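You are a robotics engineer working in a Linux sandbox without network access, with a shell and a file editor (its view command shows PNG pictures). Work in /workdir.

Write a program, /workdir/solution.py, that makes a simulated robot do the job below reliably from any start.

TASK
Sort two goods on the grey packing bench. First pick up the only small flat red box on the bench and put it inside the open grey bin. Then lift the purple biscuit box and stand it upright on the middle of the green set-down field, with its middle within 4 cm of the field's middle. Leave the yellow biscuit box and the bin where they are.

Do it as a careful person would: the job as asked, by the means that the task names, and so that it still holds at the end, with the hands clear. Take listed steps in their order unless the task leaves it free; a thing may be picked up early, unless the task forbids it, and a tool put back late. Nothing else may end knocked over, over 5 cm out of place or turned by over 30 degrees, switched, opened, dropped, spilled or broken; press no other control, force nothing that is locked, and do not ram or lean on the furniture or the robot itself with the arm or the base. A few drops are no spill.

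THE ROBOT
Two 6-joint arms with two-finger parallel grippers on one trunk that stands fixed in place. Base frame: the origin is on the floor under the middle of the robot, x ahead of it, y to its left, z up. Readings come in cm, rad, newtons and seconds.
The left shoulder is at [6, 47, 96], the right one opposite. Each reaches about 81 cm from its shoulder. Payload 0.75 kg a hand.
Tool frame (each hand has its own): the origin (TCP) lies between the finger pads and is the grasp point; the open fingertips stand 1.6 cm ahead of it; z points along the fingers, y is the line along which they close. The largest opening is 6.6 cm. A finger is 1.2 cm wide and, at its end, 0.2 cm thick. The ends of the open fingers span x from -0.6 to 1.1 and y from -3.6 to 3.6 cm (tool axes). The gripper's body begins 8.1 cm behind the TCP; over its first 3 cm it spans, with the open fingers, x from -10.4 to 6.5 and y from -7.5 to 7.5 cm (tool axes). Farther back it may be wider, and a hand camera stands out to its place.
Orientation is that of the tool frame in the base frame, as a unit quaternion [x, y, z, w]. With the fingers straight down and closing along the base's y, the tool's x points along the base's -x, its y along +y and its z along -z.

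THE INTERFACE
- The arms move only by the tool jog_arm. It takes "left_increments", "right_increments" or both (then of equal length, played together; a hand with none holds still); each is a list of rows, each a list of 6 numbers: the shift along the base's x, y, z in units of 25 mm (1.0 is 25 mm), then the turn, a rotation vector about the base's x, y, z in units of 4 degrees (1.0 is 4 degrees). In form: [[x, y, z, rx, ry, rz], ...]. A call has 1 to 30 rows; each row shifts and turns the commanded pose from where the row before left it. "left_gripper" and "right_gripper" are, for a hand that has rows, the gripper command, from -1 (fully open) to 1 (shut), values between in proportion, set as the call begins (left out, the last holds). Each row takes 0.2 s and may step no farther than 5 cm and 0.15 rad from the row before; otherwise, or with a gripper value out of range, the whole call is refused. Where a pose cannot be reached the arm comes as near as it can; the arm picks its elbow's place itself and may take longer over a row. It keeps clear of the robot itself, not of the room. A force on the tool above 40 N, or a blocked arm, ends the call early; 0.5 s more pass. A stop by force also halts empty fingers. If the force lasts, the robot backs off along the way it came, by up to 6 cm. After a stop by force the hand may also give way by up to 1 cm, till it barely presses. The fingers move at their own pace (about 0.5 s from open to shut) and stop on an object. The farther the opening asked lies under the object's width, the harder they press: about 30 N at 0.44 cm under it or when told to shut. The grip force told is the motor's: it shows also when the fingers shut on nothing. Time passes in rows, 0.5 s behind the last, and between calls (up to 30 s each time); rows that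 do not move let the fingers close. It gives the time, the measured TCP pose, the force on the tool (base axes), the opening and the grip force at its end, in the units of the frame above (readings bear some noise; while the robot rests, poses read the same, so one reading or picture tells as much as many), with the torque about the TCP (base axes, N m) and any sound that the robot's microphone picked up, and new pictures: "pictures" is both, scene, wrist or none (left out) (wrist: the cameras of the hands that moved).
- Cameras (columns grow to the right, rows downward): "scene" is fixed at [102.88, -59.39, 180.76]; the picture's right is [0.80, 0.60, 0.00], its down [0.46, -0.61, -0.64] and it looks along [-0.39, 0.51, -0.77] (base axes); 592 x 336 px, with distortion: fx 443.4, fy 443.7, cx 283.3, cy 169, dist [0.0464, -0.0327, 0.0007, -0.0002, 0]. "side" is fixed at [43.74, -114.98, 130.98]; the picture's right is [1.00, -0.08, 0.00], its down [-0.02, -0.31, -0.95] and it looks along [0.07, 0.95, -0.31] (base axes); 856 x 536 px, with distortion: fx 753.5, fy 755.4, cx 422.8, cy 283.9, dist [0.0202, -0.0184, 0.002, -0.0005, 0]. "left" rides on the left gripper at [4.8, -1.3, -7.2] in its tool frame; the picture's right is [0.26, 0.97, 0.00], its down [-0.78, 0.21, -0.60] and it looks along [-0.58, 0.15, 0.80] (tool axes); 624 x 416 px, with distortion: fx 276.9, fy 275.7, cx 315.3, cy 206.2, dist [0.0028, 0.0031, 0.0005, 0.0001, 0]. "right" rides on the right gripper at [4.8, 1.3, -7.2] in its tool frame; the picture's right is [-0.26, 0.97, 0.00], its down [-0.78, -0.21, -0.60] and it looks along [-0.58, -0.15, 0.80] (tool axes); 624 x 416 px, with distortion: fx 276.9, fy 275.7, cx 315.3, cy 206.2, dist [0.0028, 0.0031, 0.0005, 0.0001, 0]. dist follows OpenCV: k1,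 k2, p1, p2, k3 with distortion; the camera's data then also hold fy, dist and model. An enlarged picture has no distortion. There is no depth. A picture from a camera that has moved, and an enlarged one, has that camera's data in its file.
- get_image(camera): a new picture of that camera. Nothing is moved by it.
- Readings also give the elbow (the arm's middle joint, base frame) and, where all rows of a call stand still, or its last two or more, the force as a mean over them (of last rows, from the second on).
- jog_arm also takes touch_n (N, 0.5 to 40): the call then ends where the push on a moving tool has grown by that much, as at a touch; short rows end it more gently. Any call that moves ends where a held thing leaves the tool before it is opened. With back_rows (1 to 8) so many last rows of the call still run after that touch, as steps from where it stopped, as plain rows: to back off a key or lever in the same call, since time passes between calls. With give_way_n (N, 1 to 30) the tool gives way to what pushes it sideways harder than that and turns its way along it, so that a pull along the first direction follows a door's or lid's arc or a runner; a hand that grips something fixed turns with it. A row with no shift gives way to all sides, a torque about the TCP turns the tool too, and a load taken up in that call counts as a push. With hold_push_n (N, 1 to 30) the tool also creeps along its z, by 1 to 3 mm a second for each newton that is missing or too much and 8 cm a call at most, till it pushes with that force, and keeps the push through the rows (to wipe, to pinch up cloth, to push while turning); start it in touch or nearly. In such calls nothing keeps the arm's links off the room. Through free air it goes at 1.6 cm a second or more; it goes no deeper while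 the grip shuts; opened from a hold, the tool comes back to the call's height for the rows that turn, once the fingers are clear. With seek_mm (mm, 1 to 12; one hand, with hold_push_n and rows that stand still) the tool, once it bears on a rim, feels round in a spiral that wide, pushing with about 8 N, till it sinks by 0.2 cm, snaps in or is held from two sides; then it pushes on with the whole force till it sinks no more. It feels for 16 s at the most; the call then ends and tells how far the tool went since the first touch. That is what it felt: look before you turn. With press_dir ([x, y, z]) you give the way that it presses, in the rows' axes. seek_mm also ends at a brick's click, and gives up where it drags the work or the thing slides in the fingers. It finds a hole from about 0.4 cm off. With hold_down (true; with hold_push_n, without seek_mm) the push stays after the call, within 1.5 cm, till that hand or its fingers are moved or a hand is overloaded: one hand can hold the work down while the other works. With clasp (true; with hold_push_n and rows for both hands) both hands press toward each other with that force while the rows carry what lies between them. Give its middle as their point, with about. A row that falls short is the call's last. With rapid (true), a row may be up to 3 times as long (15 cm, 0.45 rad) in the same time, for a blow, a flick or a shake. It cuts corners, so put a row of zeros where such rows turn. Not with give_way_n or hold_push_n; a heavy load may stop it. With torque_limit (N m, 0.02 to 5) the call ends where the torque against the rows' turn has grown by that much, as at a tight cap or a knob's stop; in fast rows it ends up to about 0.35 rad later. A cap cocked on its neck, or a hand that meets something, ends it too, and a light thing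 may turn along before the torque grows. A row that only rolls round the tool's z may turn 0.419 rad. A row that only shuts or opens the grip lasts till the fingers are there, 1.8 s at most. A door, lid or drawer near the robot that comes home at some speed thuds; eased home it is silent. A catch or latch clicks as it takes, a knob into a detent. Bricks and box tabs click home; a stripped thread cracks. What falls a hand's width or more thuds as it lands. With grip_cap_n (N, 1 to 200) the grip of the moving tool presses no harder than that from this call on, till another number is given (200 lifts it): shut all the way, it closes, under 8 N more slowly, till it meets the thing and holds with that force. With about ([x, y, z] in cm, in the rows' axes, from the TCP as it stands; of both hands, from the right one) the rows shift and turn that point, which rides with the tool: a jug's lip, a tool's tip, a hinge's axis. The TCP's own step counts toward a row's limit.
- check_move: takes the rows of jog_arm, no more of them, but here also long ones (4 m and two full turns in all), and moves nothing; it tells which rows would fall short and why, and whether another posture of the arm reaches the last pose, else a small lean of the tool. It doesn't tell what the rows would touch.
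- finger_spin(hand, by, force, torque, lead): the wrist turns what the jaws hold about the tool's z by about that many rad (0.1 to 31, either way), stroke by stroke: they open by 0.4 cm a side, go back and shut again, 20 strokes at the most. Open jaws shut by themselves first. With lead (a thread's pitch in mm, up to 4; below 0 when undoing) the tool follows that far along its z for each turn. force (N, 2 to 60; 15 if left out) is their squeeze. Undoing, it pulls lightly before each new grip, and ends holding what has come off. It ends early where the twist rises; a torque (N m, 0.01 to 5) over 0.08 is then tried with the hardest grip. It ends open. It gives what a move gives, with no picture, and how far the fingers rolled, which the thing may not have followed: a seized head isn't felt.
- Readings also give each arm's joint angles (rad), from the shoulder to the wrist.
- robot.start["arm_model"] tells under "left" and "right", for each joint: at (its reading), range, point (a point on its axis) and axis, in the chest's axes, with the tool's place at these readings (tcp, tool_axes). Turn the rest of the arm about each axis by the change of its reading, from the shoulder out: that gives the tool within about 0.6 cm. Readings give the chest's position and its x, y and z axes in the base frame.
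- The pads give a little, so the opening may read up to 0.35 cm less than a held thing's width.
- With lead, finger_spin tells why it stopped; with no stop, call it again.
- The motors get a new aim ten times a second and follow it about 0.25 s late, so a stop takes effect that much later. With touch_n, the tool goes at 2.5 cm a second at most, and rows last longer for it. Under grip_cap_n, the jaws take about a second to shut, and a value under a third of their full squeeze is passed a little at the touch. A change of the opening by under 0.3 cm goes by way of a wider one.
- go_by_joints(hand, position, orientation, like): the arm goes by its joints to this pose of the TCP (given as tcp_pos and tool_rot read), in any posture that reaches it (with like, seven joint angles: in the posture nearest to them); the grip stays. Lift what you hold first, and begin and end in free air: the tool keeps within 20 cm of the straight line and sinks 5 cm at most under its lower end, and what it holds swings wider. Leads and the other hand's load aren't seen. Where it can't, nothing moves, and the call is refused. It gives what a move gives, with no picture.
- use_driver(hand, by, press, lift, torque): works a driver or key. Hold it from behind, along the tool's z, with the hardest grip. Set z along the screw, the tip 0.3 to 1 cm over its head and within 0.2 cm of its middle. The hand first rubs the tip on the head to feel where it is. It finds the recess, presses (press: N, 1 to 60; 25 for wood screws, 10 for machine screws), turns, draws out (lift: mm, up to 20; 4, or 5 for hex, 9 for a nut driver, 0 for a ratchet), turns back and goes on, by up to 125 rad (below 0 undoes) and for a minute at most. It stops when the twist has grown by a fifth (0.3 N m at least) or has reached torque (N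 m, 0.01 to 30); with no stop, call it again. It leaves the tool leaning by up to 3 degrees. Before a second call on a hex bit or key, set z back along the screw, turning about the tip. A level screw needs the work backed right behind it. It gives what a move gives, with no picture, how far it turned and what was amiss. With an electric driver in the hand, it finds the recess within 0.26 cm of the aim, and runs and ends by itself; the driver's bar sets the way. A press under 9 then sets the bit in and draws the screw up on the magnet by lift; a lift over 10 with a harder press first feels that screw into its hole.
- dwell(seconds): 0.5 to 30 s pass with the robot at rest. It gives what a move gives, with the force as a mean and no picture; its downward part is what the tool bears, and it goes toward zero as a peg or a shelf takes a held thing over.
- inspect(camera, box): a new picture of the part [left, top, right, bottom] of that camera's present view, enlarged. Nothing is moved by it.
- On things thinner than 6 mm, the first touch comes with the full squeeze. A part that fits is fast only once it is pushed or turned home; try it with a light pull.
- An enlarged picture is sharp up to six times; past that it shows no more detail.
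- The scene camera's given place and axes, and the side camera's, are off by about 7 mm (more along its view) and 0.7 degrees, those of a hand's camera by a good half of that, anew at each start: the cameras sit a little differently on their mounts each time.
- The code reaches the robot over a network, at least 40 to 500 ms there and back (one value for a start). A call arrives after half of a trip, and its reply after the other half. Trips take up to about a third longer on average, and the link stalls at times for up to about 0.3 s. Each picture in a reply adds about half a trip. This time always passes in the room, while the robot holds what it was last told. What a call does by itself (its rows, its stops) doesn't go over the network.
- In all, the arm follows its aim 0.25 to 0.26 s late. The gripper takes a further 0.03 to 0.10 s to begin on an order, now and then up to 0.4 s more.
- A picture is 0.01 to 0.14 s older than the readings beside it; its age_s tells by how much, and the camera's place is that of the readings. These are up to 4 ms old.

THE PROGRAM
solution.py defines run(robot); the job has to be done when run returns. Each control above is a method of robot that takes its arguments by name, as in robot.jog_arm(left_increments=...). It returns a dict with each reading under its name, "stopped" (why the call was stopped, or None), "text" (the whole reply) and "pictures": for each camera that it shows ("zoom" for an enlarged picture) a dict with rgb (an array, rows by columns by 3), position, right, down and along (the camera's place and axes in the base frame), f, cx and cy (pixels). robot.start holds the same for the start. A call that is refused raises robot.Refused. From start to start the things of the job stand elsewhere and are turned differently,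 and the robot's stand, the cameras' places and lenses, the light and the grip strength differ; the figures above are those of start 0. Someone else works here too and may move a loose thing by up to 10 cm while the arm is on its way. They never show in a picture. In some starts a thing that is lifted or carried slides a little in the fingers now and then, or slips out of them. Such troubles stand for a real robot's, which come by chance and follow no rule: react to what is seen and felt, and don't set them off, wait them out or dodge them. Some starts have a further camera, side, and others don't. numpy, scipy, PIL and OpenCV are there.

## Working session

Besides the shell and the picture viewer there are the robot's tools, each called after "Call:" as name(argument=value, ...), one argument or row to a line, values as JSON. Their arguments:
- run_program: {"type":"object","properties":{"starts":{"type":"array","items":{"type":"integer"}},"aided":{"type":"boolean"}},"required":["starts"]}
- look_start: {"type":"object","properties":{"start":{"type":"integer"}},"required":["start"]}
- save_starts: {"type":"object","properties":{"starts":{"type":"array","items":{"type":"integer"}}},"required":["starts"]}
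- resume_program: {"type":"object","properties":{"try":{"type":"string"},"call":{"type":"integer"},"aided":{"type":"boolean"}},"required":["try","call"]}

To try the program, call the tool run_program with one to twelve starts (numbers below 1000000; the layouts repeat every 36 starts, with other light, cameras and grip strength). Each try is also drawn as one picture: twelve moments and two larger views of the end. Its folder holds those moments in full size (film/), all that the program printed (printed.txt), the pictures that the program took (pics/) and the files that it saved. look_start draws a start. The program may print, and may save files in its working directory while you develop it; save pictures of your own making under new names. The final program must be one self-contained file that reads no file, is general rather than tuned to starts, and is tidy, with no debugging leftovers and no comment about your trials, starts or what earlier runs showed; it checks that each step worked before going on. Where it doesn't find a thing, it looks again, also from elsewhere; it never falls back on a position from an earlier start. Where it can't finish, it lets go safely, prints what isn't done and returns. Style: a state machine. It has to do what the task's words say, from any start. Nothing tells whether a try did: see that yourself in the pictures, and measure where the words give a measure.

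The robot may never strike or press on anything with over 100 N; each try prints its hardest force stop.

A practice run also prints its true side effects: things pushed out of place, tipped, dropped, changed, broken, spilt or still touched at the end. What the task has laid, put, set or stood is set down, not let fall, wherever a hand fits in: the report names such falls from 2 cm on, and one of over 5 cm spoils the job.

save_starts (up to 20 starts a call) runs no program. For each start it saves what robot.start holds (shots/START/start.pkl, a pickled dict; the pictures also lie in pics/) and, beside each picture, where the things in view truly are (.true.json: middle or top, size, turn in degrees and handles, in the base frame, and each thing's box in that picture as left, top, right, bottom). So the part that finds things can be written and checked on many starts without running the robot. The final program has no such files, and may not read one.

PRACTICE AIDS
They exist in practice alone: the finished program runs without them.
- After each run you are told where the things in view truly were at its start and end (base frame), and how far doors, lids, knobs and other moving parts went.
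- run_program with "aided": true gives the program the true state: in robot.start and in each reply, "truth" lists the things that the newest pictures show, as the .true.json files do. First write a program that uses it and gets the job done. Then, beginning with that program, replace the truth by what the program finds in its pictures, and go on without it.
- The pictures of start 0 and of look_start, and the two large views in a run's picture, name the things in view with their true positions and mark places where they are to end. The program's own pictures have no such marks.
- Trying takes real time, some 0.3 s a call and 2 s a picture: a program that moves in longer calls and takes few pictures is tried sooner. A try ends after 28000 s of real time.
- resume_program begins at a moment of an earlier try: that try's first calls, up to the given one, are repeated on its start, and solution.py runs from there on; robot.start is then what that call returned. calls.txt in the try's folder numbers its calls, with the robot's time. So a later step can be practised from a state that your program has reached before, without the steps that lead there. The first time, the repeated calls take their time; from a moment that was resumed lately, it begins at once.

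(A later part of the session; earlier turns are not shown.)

```bash
cd /workdir && ls . src dev runs && cat dev/build.sh && cat src/a_geometry.py
```

```text
.:
dev
pics
runs
shots
solution.py
src
start0
tab.py

dev:
build.sh
cov.py
fr.py
fr2.py
k.py
ov.py
sol.py
t1.py
util.py
v1.py
v2.py
v3.py
v4.py
v5.py

runs:
003_start0
004_start0
005_start21
005_start26
006_start21
007_start1
007_start12
007_start18
007_start22
008_start13
008_start16
008_start2
008_start30
008_start5
008_start7

src:
a_geometry.py
b_vision.py
c_mount.py
cd /workdir; cat src/*.py > dev/sol.py
"""Put the flat red box into the grey bin, then stand the purple box on the green field.

The red box is wider than the jaws, so it is pinched across its thickness where it
overhangs, passed to the other hand if need be, and laid down in the bin. The purple
box is gripped across its width. Things are found with the fixed camera, and each
grip is lined up with the hand's own camera. Lengths are in cm, angles in rad.
"""
import itertools

import cv2
import numpy as np
from scipy.spatial.transform import Rotation

# ------------------------------------------------------------------ the work place

BENCH_Z = 76.5
RED_SIZE = np.array([11.5, 9.0, 2.0])
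BISCUIT_SIZE = np.array([13.7, 6.0, 11.0])
BIN_SIZE = np.array([30.0, 20.0, 9.5])
BIN_WALL, BIN_FLOOR = 1.6, 0.5
FIELD_SIZE = np.array([28.0, 16.0, 0.0])
AREA_LOW, AREA_HIGH = np.array([12.0, -70.0]), np.array([88.0, 70.0])
UP = np.array([0.0, 0.0, 1.0])

# ------------------------------------------------------------------------ geometry


def rot_x(a):
    c, s = np.cos(a), np.sin(a)
    return np.array([[1, 0, 0], [0, c, -s], [0, s, c]])


def rot_y(a):
    c, s = np.cos(a), np.sin(a)
    return np.array([[c, 0, s], [0, 1, 0], [-s, 0, c]])


def rot_z(a):
    c, s = np.cos(a), np.sin(a)
    return np.array([[c, -s, 0], [s, c, 0], [0, 0, 1]])


def rot(vector):
    return cv2.Rodrigues(np.asarray(vector, float))[0]


def turn_between(a, b):
    """The rotation vector, in base axes, that takes orientation a to b."""
    return Rotation.from_matrix(b @ a.T).as_rotvec()


def unit(v):
    return np.asarray(v, float) / np.linalg.norm(v)


def tool_axes(z, y):
    z = unit(z)
    y = unit(y - z * np.dot(y, z))
    return np.column_stack([np.cross(y, z), y, z])


class Pose:
    def __init__(self, p, R=np.eye(3)):
        self.p, self.R = np.asarray(p, float), np.asarray(R, float)

    def __matmul__(self, other):
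        return other.at(self.p + self.R @ other.p, self.R @ other.R)

    def at(self, p, R):
        return Pose(p, R)

    def inverse(self):
        return Pose(-self.R.T @ self.p, self.R.T)

    def shifted(self, shift):
        return self.at(self.p + shift, self.R)

    def backed(self, distance):
        """This pose, drawn back along its own z."""
        return self.shifted(-distance * self.R[:, 2])

    def to_base(self, points):
        return np.asarray(points, float) @ self.R.T + self.p

    def to_own(self, points):
        return (np.asarray(points, float) - self.p) @ self.R

    @property
    def yaw(self):
        return np.arctan2(self.R[1, 0], self.R[0, 0])


class Box(Pose):
    SIGNS = np.array(list(itertools.product((-0.5, 0.5), repeat=3)))

    def __init__(self, p, R, size):
        super().__init__(p, R)
        self.size = np.asarray(size, float)

    @classmethod
    def between(cls, low, high):
        low, high = np.asarray(low, float), np.asarray(high, float)
        return cls((low + high) / 2, np.eye(3), np.abs(high - low))

    @classmethod
    def standing(cls, xy, yaw, size, foot=BENCH_Z):
        return cls([xy[0], xy[1], foot + size[2] / 2], rot_z(yaw), size)

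    def at(self, p, R):
        return Box(p, R, self.size)

    def corners(self):
        return self.to_base(self.SIGNS * self.size)

    def edge_points(self, step=2.0):
        ticks = [np.linspace(-s / 2, s / 2, int(np.ceil(s / step)) + 1) for s in self.size]
        grid = np.array(list(itertools.product(*ticks)))
        return self.to_base(grid[np.isclose(np.abs(grid), self.size / 2).sum(1) >= 2])

    def distance(self, points):
        """Signed distance of each point from the box."""
        d = np.abs(self.to_own(points)) - self.size / 2
        return np.linalg.norm(np.maximum(d, 0), axis=-1) + np.minimum(d.max(-1), 0)

    def hides(self, eye, points, pad=0.0):
        """For each point, whether the box lies between it and the eye."""
        start = self.to_own(eye)
        way = self.to_own(points) - start
        way = np.where(np.abs(way) < 1e-9, 1e-9, way)
        half = self.size / 2 + pad
        a, b = (-half - start) / way, (half - start) / way
        enter, leave = np.minimum(a, b).max(-1), np.maximum(a, b).min(-1)
        return (enter < leave) & (enter < 1) & (leave > 0)


def clearance(points, solids):
    return min((solid.distance(points).min() for solid in solids), default=np.inf)


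def bin_walls(tub):
    half = tub.size / 2
    inner = half - [BIN_WALL, BIN_WALL, 0]
    walls = []
    for s in (1, -1):
        walls.append(Box.between([s * inner[0], -half[1], -half[2]], [s * half[0], half[1], half[2]]))
        walls.append(Box.between([-half[0], s * inner[1], -half[2]], [half[0], s * half[1], half[2]]))
    return [tub @ wall for wall in walls]


# ------------------------------------------------------------------------ the arms

SHOULDER = {"left": np.array([6.0, 47.0, 96.0]), "right": np.array([6.0, -47.0, 96.0])}
OTHER = {"left": "right", "right": "left"}
JOINT_SIGNS = {"left": np.array([-1.0, 1, 1, -1, 1, -1]), "right": np.ones(6)}
JOINT_LOW = np.array([-3.054, -1.815, 0.035, -3.054, -1.832, -3.054])
JOINT_HIGH = np.array([3.054, 1.221, 3.106, 3.054, 2.199, 3.054])
UPPER_ARM = np.array([5.955, 0.0, 30.0])
FOREARM, HAND_LENGTH, TIP, OPEN = 30.0, 20.0, 1.6, 6.6
WRIST_TO_TOOL = np.array([[0.0, 0, 1], [0, 1, 0], [-1, 0, 0]])
PLATFORM = Box.between([-30, -62, 78.5], [17.5, 62, 83.3])
HAND_BODY = [Box.between([-2.5, -7.5, -11.1], [2.5, 7.5, -8.1]),
             Box.between([2.5, -2.6, -10.0], [6.5, 2.6, -7.0]),
             Box.between([-10.4, -2.4, -14.0], [-3.0, 2.4, -8.6]),
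             Box.between([-3.3, -3.0, -22.5], [3.3, 3.0, -11.1])]
HAND_BODY_POINTS = np.vstack([part.edge_points() for part in HAND_BODY])
# Sections of a finger: z, least x, greatest x, and its back's distance from the pad.
FINGER = np.array([[1.6, -0.6, 1.1, 0.3], [0.0, -1.0, 1.4, 0.9], [-1.5, -1.5, 1.8, 1.4],
                   [-3.0, -2.0, 2.2, 2.0], [-4.5, -2.6, 2.6, 2.4], [-6.5, -2.6, 2.6, 2.6]])


def finger_points(opening, sides=(1, -1)):
    return np.array([[x, side * (opening / 2 + y), z] for side in sides
                     for z, x0, x1, back in FINGER for x in (x0, x1) for y in (0, back)])


def finger_solids(opening):
    return [Box.between([x0, side * opening / 2, z0], [x1, side * (opening / 2 + back), z1])
            for side in (1, -1)
            for z0, z1, x0, x1, back in ((1.6, -1.5, -1.2, 1.5, 1.1), (-1.5, -8.1, -2.5, 2.5, 2.5))]


def hand_points(opening):
    return np.vstack([HAND_BODY_POINTS, finger_points(opening)])


def chain(side, q):
    """Tool pose, elbow and wrist for the joint angles q."""
    R = rot_z(q[0]) @ rot_y(q[1])
    elbow = SHOULDER[side] + R @ UPPER_ARM
    R = R @ rot_y(q[2] - np.pi / 2)
    wrist = elbow + FOREARM * R[:, 0]
    R = R @ rot_x(q[3]) @ rot_y(q[4]) @ rot_x(q[5])
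    return Pose(wrist + HAND_LENGTH * R[:, 0], R @ WRIST_TO_TOOL), elbow, wrist


def tool_pose(side, q):
    return chain(side, q)[0]


def postures(side, pose, margin=0.0):
    """All joint angles that reach the pose and keep the margin from their ends."""
    wrist = pose.p - HAND_LENGTH * pose.R[:, 2] - SHOULDER[side]
    upper, span = np.linalg.norm(UPPER_ARM), np.linalg.norm(wrist)
    bend = (upper ** 2 + FOREARM ** 2 - span ** 2) / (2 * upper * FOREARM)
    if abs(bend) >= np.cos(3 * margin) - 1e-6:
        return []
    crook = np.arctan2(UPPER_ARM[0], UPPER_ARM[2])
    waist = np.arctan2(wrist[1], wrist[0])
    shoulder = (np.arctan2(np.hypot(*wrist[:2]), wrist[2]) - crook
                - np.arccos((upper ** 2 + span ** 2 - FOREARM ** 2) / (2 * upper * span)))
    elbow = np.pi - np.arccos(bend) + crook
    M = (rot_z(waist) @ rot_y(shoulder + elbow - np.pi / 2)).T @ pose.R @ WRIST_TO_TOOL.T
    found = [np.array([waist, shoulder, elbow, np.arctan2(s * M[1, 0], -s * M[2, 0]),
                       s * np.arccos(np.clip(M[0, 0], -1, 1)), np.arctan2(s * M[0, 1], s * M[0, 2])])
             for s in (1, -1)]
    return [q for q in found if (q > JOINT_LOW + margin).all() and (q < JOINT_HIGH - margin).all()]


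def posture_near(side, pose, q, margin=0.0, within=1.2):
    """The joint angles for the pose that follow on from q without a flip of the wrist."""
    near = [s for s in postures(side, pose, margin) if np.abs(s - q).max() < within]
    return min(near, key=lambda s: np.abs(s - q).sum(), default=None)


def link(a, b, width):
    across = np.cross(UP, b - a)
    across = across if np.linalg.norm(across) > 1e-6 else np.array([0.0, 1.0, 0.0])
    return Box((a + b) / 2, tool_axes(b - a, across), [width, width, np.linalg.norm(b - a) + width / 2])


def arm_solids(side, q, opening):
    tool, elbow, wrist = chain(side, q)
    base = SHOULDER[side]
    return ([link(base - 12 * UP, base, 13.0), link(base, elbow, 8.0), link(elbow, wrist, 7.0)]
            + [tool @ part for part in HAND_BODY + finger_solids(opening)])


def forearm_points(side, q):
    """Points round the outer part of the forearm."""
    _, elbow, wrist = chain(side, q)
    axes = link(elbow, wrist, 1.0).R
    ring = 3.2 * np.array([axes[:, 0], -axes[:, 0], axes[:, 1], -axes[:, 1]])
    return (np.linspace(elbow, wrist, 8)[1:, None] + ring).reshape(-1, 3)
```

```bash
cd /workdir && cat src/b_vision.py
```

```text
# -------------------------------------------------------------------------- vision

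# Least hue, greatest hue (degrees), least saturation and least chroma (of 255).
COLOURS = {"red": (-18, 25, 0.30, 38), "purple": (255, 332, 0.18, 15),
           "green": (95, 185, 0.10, 12), "yellow": (36, 60, 0.50, 60)}


def white_balance(picture):
    """Gains that make the light, nearly grey parts of the picture neutral."""
    rgb = np.asarray(picture["rgb"], np.float32)[::3, ::3].reshape(-1, 3)
    gains = np.ones(3, np.float32)
    for greyness in (0.70, 0.82, 0.90):
        even = rgb * gains
        plain = (even.min(1) > greyness * even.max(1)) & (rgb.max(1) > 110) & (rgb.max(1) < 248)
        if plain.sum() > 200:
            gains = np.median(rgb[plain, 1:2] / rgb[plain], axis=0)
    return gains


class View:
    """One picture, freed of distortion and colour cast, with the camera's pose."""

    def __init__(self, picture, gains):
        f, fy = picture["f"], picture.get("fy", picture["f"])
        self.K = np.array([[f, 0, picture["cx"]], [0, fy, picture["cy"]], [0, 0, 1.0]])
        self.rgb = np.asarray(picture["rgb"], np.float32) * gains
        self.height, self.width = self.rgb.shape[:2]
        self.blind = np.zeros((self.height, self.width), bool)
        if picture.get("dist") is not None:
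            u, v = cv2.initUndistortRectifyMap(self.K, np.asarray(picture["dist"], float), None, self.K,
                                               (self.width, self.height), cv2.CV_32FC1)
            self.rgb = cv2.remap(self.rgb, u, v, cv2.INTER_LINEAR, borderMode=cv2.BORDER_REPLICATE)
            self.blind = (u < 0) | (v < 0) | (u > self.width - 1) | (v > self.height - 1)
        axes = np.column_stack([picture["right"], picture["down"], picture["along"]])
        self.pose = Pose(picture["position"], Rotation.from_matrix(axes).as_matrix())
        self.solids = []
        self._masks = {}

    def project(self, points):
        own = self.pose.to_own(points)
        return (own / np.maximum(own[..., 2:], 0.1)) @ self.K[:2].T

    def depth(self, points):
        return self.pose.to_own(points)[..., 2]

    def rays(self, pixels):
        """Directions of unit depth through the pixels."""
        pixels = np.atleast_2d(pixels)
        return np.column_stack([pixels, np.ones(len(pixels))]) @ np.linalg.inv(self.K).T @ self.pose.R.T

    def on_level(self, pixels, z):
        rays = self.rays(pixels)
        return self.pose.p + rays * (z - self.pose.p[2]) / np.minimum(rays[:, 2:], -1e-6)

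    def sample(self, image, pixels, outside=0):
        u, v = np.moveaxis(np.rint(pixels).astype(int), -1, 0)
        inside = (u >= 0) & (v >= 0) & (u < self.width) & (v < self.height)
        return np.where(inside, image[np.clip(v, 0, self.height - 1), np.clip(u, 0, self.width - 1)], outside)

    def cover(self, points, pad=0):
        """The pixels within the outline of the points."""
        mask = np.zeros((self.height, self.width), np.uint8)
        hull = cv2.convexHull(np.clip(self.project(points), -1e4, 1e4).astype(np.int32))
        cv2.fillConvexPoly(mask, hull, 1)
        if pad:
            cv2.polylines(mask, [hull], True, 1, 2 * int(pad))
        return mask > 0

    def unseen(self, points, extra=(), pad=0.8):
        """Which points are outside the picture or behind something."""
        hidden = self.sample(self.blind, self.project(points), True) | (self.depth(points) < 1)
        for solid in self.solids:
            hidden |= solid.hides(self.pose.p, points, pad)
        for solid in extra:
            hidden |= solid.hides(self.pose.p, points, 0.1)
        return hidden

    def mask(self, colour):
        if colour not in self._masks:
            smooth = cv2.GaussianBlur(self.rgb, (0, 0), 0.7)
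            hue, saturation, value = cv2.split(cv2.cvtColor(smooth, cv2.COLOR_RGB2HSV))
            low, high, least_saturation, least_chroma = COLOURS[colour]
            mask = (((hue - low) % 360 < high - low) & (saturation > least_saturation)
                    & (saturation * value > least_chroma))
            solid = cv2.morphologyEx(mask.astype(np.uint8), cv2.MORPH_OPEN, np.ones((3, 3), np.uint8))
            _, labels, stats, _ = cv2.connectedComponentsWithStats(mask.astype(np.uint8))
            self._masks[colour] = solid > 0 if colour == "red" else mask & (stats[:, cv2.CC_STAT_AREA] >= 12)[labels]
        return self._masks[colour]

    def blobs(self, colour, z, least_area):
        """Where the patches of that colour lie at the level z, the largest first (area in cm2)."""
        joined = cv2.morphologyEx(self.mask(colour).astype(np.uint8), cv2.MORPH_CLOSE, np.ones((7, 7), np.uint8))
        _, _, stats, centres = cv2.connectedComponentsWithStats(joined)
        found = []
        for pixels, centre in zip(stats[1:, cv2.CC_STAT_AREA], centres[1:]):
            place = self.on_level(centre, z)[0]
            area = pixels * (self.depth(place) / self.K[0, 0]) ** 2
            if area > least_area and (place[:2] > AREA_LOW).all() and (place[:2] < AREA_HIGH).all():
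                found.append((area, place))
        return [place for _, place in sorted(found, key=lambda item: -item[0])]


def outline_order(view, box):
    return cv2.convexHull(view.project(box.corners()).astype(np.float32), returnPoints=False).ravel()


def outline_edges(view, box, order):
    """Start, run and outward normal of each edge of the box's outline in the picture."""
    start = view.project(box.corners()[order])
    run = np.roll(start, -1, 0) - start
    return start, run, run[:, ::-1] * [1, -1] / (np.linalg.norm(run, axis=1, keepdims=True) + 1e-9)


def outline_error(view, box, order, pixels):
    start, _, normal = outline_edges(view, box, order)
    return (pixels @ normal.T - (start * normal).sum(1)).max(1)


def trace_outline(view, box, colour, reach, others):
    """Where the colour ends near the box's outline, and how many places could be tested."""
    order = outline_order(view, box)
    corners = box.corners()[order]
    _, run, normal = outline_edges(view, box, order)
    counts = np.clip(np.linalg.norm(run, axis=1) / 3, 1, 22).astype(int)
    points = np.vstack([a + (b - a) * ((np.arange(n) + 0.5) / n)[:, None]
                        for a, b, n in zip(corners, np.roll(corners, -1, 0), counts)])
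    normal = np.repeat(normal, counts, axis=0)
    pixels, depth = view.project(points), view.depth(points)
    steps = np.arange(int(reach), -int(reach) - 1, -1)
    lines = view.sample(view.mask(colour), pixels[:, None] + steps[:, None] * normal[:, None], False)
    first = lines.argmax(1)
    ends = pixels + (steps[first] + 0.5)[:, None] * normal
    beyond = view.pose.p + view.rays(ends + 2 * normal) * depth[:, None]
    good = (first > 0) & ~view.unseen(beyond, others) & (depth > 1)
    return order, ends[good], int((good | ~view.unseen(points, others)).sum())


class Fit:
    """Boxes fitted to the outlines of their colours in one picture.

    The boxes move as one within `spread` (three shifts, three turns, in base axes), and
    each but the first also slides and turns on its own support within `own_spread`.
    """

    def __init__(self, view, boxes, colours, spread, own_spread=(1.5, 1.5, 0.15), search=3.0):
        self.view, self.start, self.colours = view, boxes, colours
        self.sigma = np.concatenate([spread] + [own_spread] * (len(boxes) - 1)) + 1e-6
        self.pixel = max(view.depth(boxes[0].p), 5.0) / view.K[0, 0]
        self.x = np.zeros(len(self.sigma))
        for share in (1.0, 1.0, 0.7, 0.45, 0.3, 0.2, 0.12, 0.08, 0.05):
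            reach = max(share * search / self.pixel, 3.0)
            traces = self._trace(reach)
            for _ in range(2):
                self._improve(traces, max(reach / 4, 1.0))
        self.boxes = self._placed(self.x)
        self.box = self.boxes[0]
        self._judge()

    def _placed(self, x):
        turn, pivot = rot(x[3:6]), self.start[0].p
        group = Pose(pivot + x[:3] - turn @ pivot, turn)
        own = np.concatenate([np.zeros(3), x[6:]]).reshape(-1, 3)
        return [group @ box.at(box.p + [dx, dy, 0], rot_z(yaw) @ box.R)
                for box, (dx, dy, yaw) in zip(self.start, own)]

    def _trace(self, reach):
        boxes = self._placed(self.x)
        return [trace_outline(self.view, box, colour, reach, [b for b in boxes if b is not box])
                for box, colour in zip(boxes, self.colours)]

    def _errors(self, x, traces):
        return np.concatenate([outline_error(self.view, box, order, pixels)
                               for box, (order, pixels, _) in zip(self._placed(x), traces)])

    def _improve(self, traces, scale):
        errors = self._errors(self.x, traces)
        steps = np.diag(self.sigma) * 1e-3
        slopes = np.column_stack([(self._errors(self.x + step, traces) - errors) * 1e3 for step in steps])
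        weights = 1 / (1 + (errors / scale) ** 2) / (3 * scale) ** 2
        normal = slopes.T @ (slopes * weights[:, None]) + np.eye(len(self.x))
        self.x = self.x - self.sigma * np.linalg.solve(normal, slopes.T @ (errors * weights) + self.x / self.sigma)
        self.doubt = self.sigma * np.sqrt(np.diag(np.linalg.inv(normal)))

    def _judge(self):
        """`match`: the share of each visible outline that is there; `hits`: how much that is."""
        tolerance = max(1.8, 0.15 / self.pixel)
        self.hits, self.match = [], []
        for box, (order, pixels, tested) in zip(self.boxes, self._trace(3 * tolerance)):
            hits = int((np.abs(outline_error(self.view, box, order, pixels)) < tolerance).sum())
            self.hits.append(hits)
            self.match.append(hits / max(tested, 1))

    def sound(self, match=0.6, hits=14):
        return min(self.match) >= match and min(self.hits) >= hits


ON_BENCH = (4.0, 4.0, 0.0, 0.0, 0.0, 0.5)


def find_box(view, colour, size, foot=BENCH_Z, carrying=None):
    """The best fit of a box that stands at that level, with another lying across it if given."""
    fits = []
    for place in view.blobs(colour, foot + size[2] / 2, 15)[:2]:
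        for yaw in np.arange(6) * np.pi / 6:
            boxes, colours = [Box.standing(place, yaw, size, foot)], [colour]
            if carrying:
                boxes.append(Box.standing(place, yaw + np.pi / 2, carrying[1], foot + size[2]))
                colours.append(carrying[0])
            fits.append(Fit(view, boxes, colours, ON_BENCH, search=5.0))
    best = max(fits, key=lambda fit: sum(fit.match) * np.sqrt(sum(fit.hits)), default=None)
    return best if best and best.sound() else None


class TopView:
    """A picture redrawn from above at one level, to search it for a rectangle."""
    CELL = 0.4

    def __init__(self, view, z, extra=()):
        xs, ys = (np.arange(a, b, self.CELL) for a, b in zip(AREA_LOW, AREA_HIGH))
        points = np.stack([*np.meshgrid(xs, ys), np.full((len(ys), len(xs)), z)], -1)
        self.u, self.v = np.moveaxis(view.project(points).astype(np.float32), -1, 0)
        self.seen = ~view.unseen(points, extra, pad=1.2)
        self.view = view

    def draw(self, image):
        """The picture-sized image on the grid, smoothed first where pixels are finer than cells."""
        fine = np.median(np.hypot(*np.gradient(self.u))[self.seen]) if self.seen.any() else 1.0
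        image = cv2.GaussianBlur(image.astype(np.float32), (0, 0), float(np.clip(0.35 * fine, 0.3, 4)))
        return cv2.remap(image, self.u, self.v, cv2.INTER_LINEAR, borderMode=cv2.BORDER_REPLICATE)

    def mean(self, image, size, offset=(0, 0)):
        """At each cell, the mean of the image over a rectangle of that size and offset."""
        mean = cv2.blur(image, tuple(int(s / self.CELL / 2) * 2 + 1 for s in size), borderType=cv2.BORDER_CONSTANT)
        shift = np.float32([[1, 0, -offset[0] / self.CELL], [0, 1, -offset[1] / self.CELL]])
        return cv2.warpAffine(mean, shift, image.shape[::-1]) if any(offset) else mean

    def search(self, layers, score):
        """The score, place and yaw of the best cell, given the layers turned to each yaw."""
        rows, columns = self.seen.shape
        side = int(np.hypot(rows, columns))

        def best_at(yaw):
            R = rot_z(yaw)[:2, :2]
            back = np.column_stack([R, np.array([columns, rows]) / 2 - R @ [side / 2, side / 2]])
            scores = score(*(cv2.warpAffine(layer.astype(np.float32), back, (side, side),
                                            flags=cv2.INTER_LINEAR | cv2.WARP_INVERSE_MAP) for layer in layers))
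            _, top, _, cell = cv2.minMaxLoc(scores)
            return top, AREA_LOW + self.CELL * (back @ [*cell, 1]), yaw

        coarse = sorted(map(best_at, np.radians(np.arange(0, 180, 4))), key=lambda item: -item[0])
        fine = [best_at(yaw + step) for _, _, yaw in coarse[:2] for step in np.radians([-2, -1, 1, 2])]
        return max(coarse + fine, key=lambda item: item[0])


def greyness(top):
    """Log brightness on the grid, relative to the bench, and where it is a neutral light grey."""
    rgb = top.draw(top.view.rgb) + 8
    plain = top.seen & (rgb.min(-1) > 0.72 * rgb.max(-1)) & (rgb.max(-1) > 100)
    rgb = rgb / (np.median(rgb[plain], axis=0) if plain.any() else 180.0)
    light = np.log(rgb.mean(-1))
    return light, (rgb.min(-1) > 0.8 * rgb.max(-1)) & (light > -1.25)


def find_bin(view, extra=()):
    """The bin, by the outer and inner edges of its grey rim."""
    top = TopView(view, BENCH_Z + BIN_SIZE[2], extra)
    light, grey = greyness(top)
    seen = cv2.erode(top.seen.astype(np.uint8), np.ones((3, 3), np.uint8))
    outer, inner = BIN_SIZE[:2] / 2 - 0.1, BIN_SIZE[:2] / 2 - BIN_WALL + 0.1

    def score(light, seen, grey, other):
        slopes = [cv2.Sobel(light, cv2.CV_32F, 1 - k, k) / 8 for k in (0, 1)]
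        total = 0
        for k in (0, 1):
            across = np.eye(2)[k]
            strip = (1 - across) * (2 * inner[1 - k] - 1)
            clean = np.abs(slopes[k]) > 1.5 * np.abs(slopes[1 - k])
            edge = np.where(clean, np.tanh(slopes[k] / 0.035), 0) * grey
            for s in (1, -1):
                rim = top.mean(np.abs(edge) * seen + 0.2 * (1 - seen), strip, s * outer[k] * across)
                lip = top.mean(np.maximum(s * edge, -0.5 * s * edge) * seen + 0.2 * (1 - seen), strip,
                               s * inner[k] * across)
                total = total + np.sqrt(np.maximum(rim + lip, 0) / 2) / 4
        return total - top.mean(other, BIN_SIZE[:2]) - np.maximum(0.5 - top.mean(seen, BIN_SIZE[:2]), 0)

    near_grey = cv2.dilate(grey.astype(np.uint8), np.ones((3, 3), np.uint8))
    quality, place, yaw = top.search([light, seen, near_grey, top.seen & ~grey], score)
    return Box.standing(place, yaw, BIN_SIZE), quality


def find_field(view, extra=()):
    """The field: the rectangle that holds all of the green and none of the bare bench."""
    top = TopView(view, BENCH_Z, extra)
    green = cv2.morphologyEx((top.draw(view.mask("green")) > 0.5).astype(np.uint8), cv2.MORPH_CLOSE,
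                             np.ones((5, 5), np.uint8)) > 0
    light, grey = greyness(top)
    bare = grey & (light > -0.25) & top.seen & ~green
    quality, place, yaw = top.search([green - 0.6 * bare], lambda layer: top.mean(layer, FIELD_SIZE[:2]))
    return Box.standing(place, yaw, FIELD_SIZE), quality
```

```bash
cd /workdir && cat src/c_mount.py && cat dev/util.py && cat dev/v1.py && cat solution.py
```

```text
# The ends of the open fingers as a hand camera on the tool's +y side sees them: four
# corners of each outline, carried along the line of sight into the plane of the tips.
TIP_OUTLINES = np.array([[[0.39, 4.73], [0.89, 3.31], [0.0, 3.29], [-1.88, 3.98]],
                         [[0.38, -5.18], [0.89, -3.29], [-0.02, -3.28], [-2.07, -4.55]]])


def tip_offsets(view, outlines):
    """By how many pixels each fingertip lies off its outline, and how clearly it shows."""
    light = np.log(cv2.GaussianBlur(view.rgb.mean(-1), (0, 0), 0.8) + 25)
    slope_u, slope_v = cv2.Sobel(light, cv2.CV_32F, 1, 0) / 8, cv2.Sobel(light, cv2.CV_32F, 0, 1) / 8
    shifts = np.stack(np.meshgrid(*[np.arange(-26, 26.1, 0.5)] * 2), -1).reshape(-1, 1, 2)
    results = []
    for outline in view.project(outlines):
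        score = 0
        for a, b in zip(outline, outline[1:]):
            normal = unit((b - a)[::-1] * [1, -1])
            normal *= np.sign(normal @ (a - outline.mean(0)))
            edge = np.tanh((slope_u * normal[0] + slope_v * normal[1]).astype(np.float32) / 0.25)
            places = (np.linspace(a, b, 16)[1:-1] + shifts).astype(np.float32)
            score = score + cv2.remap(edge, places, None, cv2.INTER_LINEAR).mean(1) / 3
        results.append((shifts[score.argmax(), 0], score.max()))
    return results


def fit_mount(view, given):
    """The hand camera's pose on the tool, set right by where it sees the open fingertips.

    `view` is placed in the tool frame at the `given` pose. Returns the pose and a score.
    """
    outlines = np.dstack([TIP_OUTLINES * [1, np.sign(given.p[1])], np.full((2, 4), TIP)])
    offsets, scores = zip(*tip_offsets(view, outlines))
    tips = outlines[:, 1:3].mean(1)
    slopes = np.column_stack([(view.project(tips - 0.01 * axis) - view.project(tips)).ravel() / 0.01
                              for axis in np.eye(3)])
    shift = np.linalg.solve(slopes.T @ slopes + np.eye(3) * 4, slopes.T @ np.ravel(offsets))
    misfit = np.abs(slopes @ shift - np.ravel(offsets)).max()
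    return given.shifted(shift), min(scores) if misfit < 4 else 0.0


def hand_view(picture, gains, tool, mount, opening):
    """The picture of a hand camera, with the parts that its own fingers fill marked."""
    view = View(picture, gains)
    view.pose = tool @ mount
    for side in (1, -1):
        points = finger_points(opening, [side])
        points = tool.to_base(np.vstack([points, points[-4:] - [0, 0, 1.6]]))
        view.blind |= view.cover(points[view.depth(points) > 0.6], pad=3)
    return view


import sys,pickle,json,glob,time; sys.path.insert(0,'/workdir/dev')
from sol import *
def q_of(h,r): return np.delete(np.array(r[h+'_joint angles']),2)*JOINT_SIGNS[h]
def pose_of(h,r): return Pose(r[h+'_tcp_pos'],Rotation.from_quat(r[h+'_tool_rot']).as_matrix())
def tbox(t):
    if 'top' in t: return Box.standing(t['top'],np.radians(t['yaw']),FIELD_SIZE)
    if 'bin' in t['name']: return Box.standing(t['centre'],np.radians(t['yaw']+90),BIN_SIZE)
    return Box(t['centre'],rot_z(np.radians(t['yaw'])),t['size'])
def load(i):
    s=pickle.load(open(f'/workdir/shots/{i}/start.pkl','rb')); T=json.load(open(f'/workdir/shots/{i}/pics/000_scene.true.json'))['things']
    return s,[tbox(t) for t in T[:4]]
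def draw(im,view,b,col=(0,255,0),S=1):
    u=(view.project(b.corners())+.5)*S-.5
    for i in range(8):
        for j in range(i):
            if bin(i^j).count('1')==1: cv2.line(im,tuple(np.clip(u[i]*16,-1e6,1e6).astype(int)),tuple(np.clip(u[j]*16,-1e6,1e6).astype(int)),col,1,cv2.LINE_AA,4)
def dyaw(a,b): return (np.degrees(a.yaw-b.yaw)+90)%180-90
def sheet(ims,n,name='/tmp/a.png',size=None):
    size=size or ims[0].shape[1::-1]
    ims=[cv2.resize(i,size,interpolation=cv2.INTER_AREA) for i in ims]; ims+=[ims[0]*0]*(-len(ims)%n)
    cv2.imwrite(name,np.vstack([np.hstack(ims[k:k+n]) for k in range(0,len(ims),n)]))
def view_of(s,cam,r=None,key=None):
    return View((r or s)['pictures'][key or cam],white_balance(s['pictures'][cam]))
from util import *
ids=[int(a) for a in sys.argv[1:]] or range(36)
for i in ids:
    s,T=load(i); v=view_of(s,'scene'); v.solids=[x for h in OTHER for x in arm_solids(h,q_of(h,s),6.6)]
    t=time.time(); f=find_box(v,'purple',BISCUIT_SIZE,carrying=('red',RED_SIZE)); t1=time.time()
    e=lambda a,b:'%5.1f %5.1f %4.0f'%(*(a.p-b.p)[:2],dyaw(a,b))
    b,qb=find_bin(v,f.boxes if f else []); t2=time.time(); g,qg=find_field(v,[b]+(f.boxes if f else [])); t3=time.time()
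    print('%2d'%i,('P '+e(f.box,T[2])+' R '+e(f.boxes[1],T[0])+' m %.2f %.2f'%tuple(f.match)) if f else 'NONE','| B',e(b,T[1]),'%.2f'%qb,'| F',e(g,T[3]),'%.2f'%qg)
print(t1-t,t2-t1,t3-t2)
import numpy as np, pickle, time
from scipy.spatial.transform import Rotation as Ro
SH={'left':np.array([6,47,96.]),'right':np.array([6,-47,96.])}
UP,FORE,HAND=np.hypot(30,5.955),30.0,20.0
UA=np.arctan2(5.955,30)
LO=np.array([-3.054,-1.815,0.035,-3.054,-1.8326,-3.054]);HI=np.array([3.054,1.2217,3.106,3.054,2.199,3.054])
def rx(a): c,s=np.cos(a),np.sin(a); return np.array([[1,0,0],[0,c,-s],[0,s,c]])
def ry(a): c,s=np.cos(a),np.sin(a); return np.array([[c,0,s],[0,1,0],[-s,0,c]])
def rz(a): c,s=np.cos(a),np.sin(a); return np.array([[c,-s,0],[s,c,0],[0,0,1]])
T0=np.array([[0,0,1],[0,1,0],[-1,0,0.]])
def sg(h): return np.array([-1,1,1,-1,1,-1.]) if h=='left' else np.ones(6)
def fk(h,q):
    R=rz(q[0])@ry(q[1]); e=SH[h]+R@[5.955,0,30]
    R=R@ry(q[2]-np.pi/2); w=e+R[:,0]*FORE
    R=R@rx(q[3])@ry(q[4])@rx(q[5])
    return w+R[:,0]*HAND,R@T0,e,w
def ik(h,p,R):
    w=p-R[:,2]*HAND-SH[h]; r=np.hypot(w[0],w[1]); d=np.linalg.norm(w)
    c=(UP**2+FORE**2-d*d)/(2*UP*FORE)
    if abs(c)>=1: return []
    q0=np.arctan2(w[1],w[0]); q2=np.pi-np.arccos(c)+UA
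    q1=np.arctan2(r,w[2])-np.arccos((UP**2+d*d-FORE**2)/(2*UP*d))-UA
    M=(rz(q0)@ry(q1+q2-np.pi/2)).T@R@T0.T
    out=[]
    for s in (1,-1):
        q=np.array([q0,q1,q2,np.arctan2(s*M[1,0],-s*M[2,0]),s*np.arccos(np.clip(M[0,0],-1,1)),np.arctan2(s*M[0,1],s*M[0,2])])
        if (q>LO).all() and (q<HI).all(): out.append(q)
    return out
def qread(h,r): return np.delete(np.array(r[h+'_joint angles']),2)*sg(h)
def like(h,q): return np.insert(q*sg(h),2,0).tolist()
def pose(h,r): return np.array(r[h+'_tcp_pos']),Ro.from_quat(r[h+'_tool_rot']).as_matrix()
def tool(z,y):
    z=np.array(z,float);z/=np.linalg.norm(z);y=np.array(y,float);y-=z*(y@z);y/=np.linalg.norm(y);return np.c_[np.cross(y,z),y,z]
class Dev:
    def __init__(s,robot): s.robot=robot; s.r=robot.start; s.log=[]; s.cmd={h:pose(h,s.r) for h in SH}
    def rec(s,tag,h,r):
        s.r=r; r['cmd']=s.cmd[h]; s.log.append((tag,h,r))
        p,R=pose(h,r)
        print(tag,r['time'],p,'z',R[:,2].round(3),'y',R[:,1].round(3),'F',r[h+'_ft_force'],'o',r[h+'_opening'],r[h+'_grip_force'],r['stopped'] or '')
        return r
    def truth(s,n): return [t for t in s.r['truth'] if n in t['name']][0]
    def gbj(s,tag,h,p,R,q=None):
        s.cmd[h]=(np.array(p,float),R)
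        kw={} if q is None else dict(like=like(h,q))
        return s.rec(tag,h,s.robot.go_by_joints(hand=h,position=list(map(float,p)),orientation=Ro.from_matrix(R).as_quat().tolist(),**kw))
    def rel(s,tag,h,d,rv=(0,0,0),step=2.,grip=None,**kw):
        d=np.array(d,float);rv=np.array(rv,float)
        s.cmd[h]=(s.cmd[h][0]+d,Ro.from_rotvec(rv).as_matrix()@s.cmd[h][1])
        n=int(min(30,max(1,np.ceil(np.linalg.norm(d)/step),np.ceil(np.linalg.norm(rv)/0.1))))
        kw[h+'_increments']=[list(np.r_[d/n/2.5,np.degrees(rv)/n/4])]*n
        if grip is not None: kw[h+'_gripper']=grip
        return s.rec(tag,h,s.robot.jog_arm(**kw))
    def to(s,tag,h,p,R,**kw):
        p0,R0=pose(h,s.r)
        return s.rel(tag,h,p-p0,Ro.from_matrix(R@R0.T).as_rotvec(),**kw)
    def zoom(s,cam,p,half):
        c=s.robot.start['pictures'][cam]; v=np.array(p)-c['position']; z=v@c['along']
        u=c['cx']+c['f']*(v@c['right'])/z; w=c['cy']+c['f']*(v@c['down'])/z; k=c['f']*half/z
        H,W=c['rgb'].shape[:2]
        r=s.robot.inspect(camera=cam,box=[int(max(0,u-k)),int(max(0,w-k)),int(min(W,u+k)),int(min(H,w+k))]); s.log.append(('zoom',cam,r)); return r
    def save(s): pickle.dump(s.log,open('log.pkl','wb'))
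    def legs(s,tag,h,q1,n=None):
        q0=qread(h,s.r); n=n or int(np.ceil(np.abs(q1-q0).max()/1.2))
        for k in range(1,n+1):
            q=q0+(q1-q0)*k/n; p,R=fk(h,q)[:2]; s.gbj(tag,h,p,R,q)
def run(robot):
    d=Dev(robot); c=np.array(robot.start['truth'][2]['centre'])
    d.zoom('scene',c+[0,0,1],16); d.save()
```

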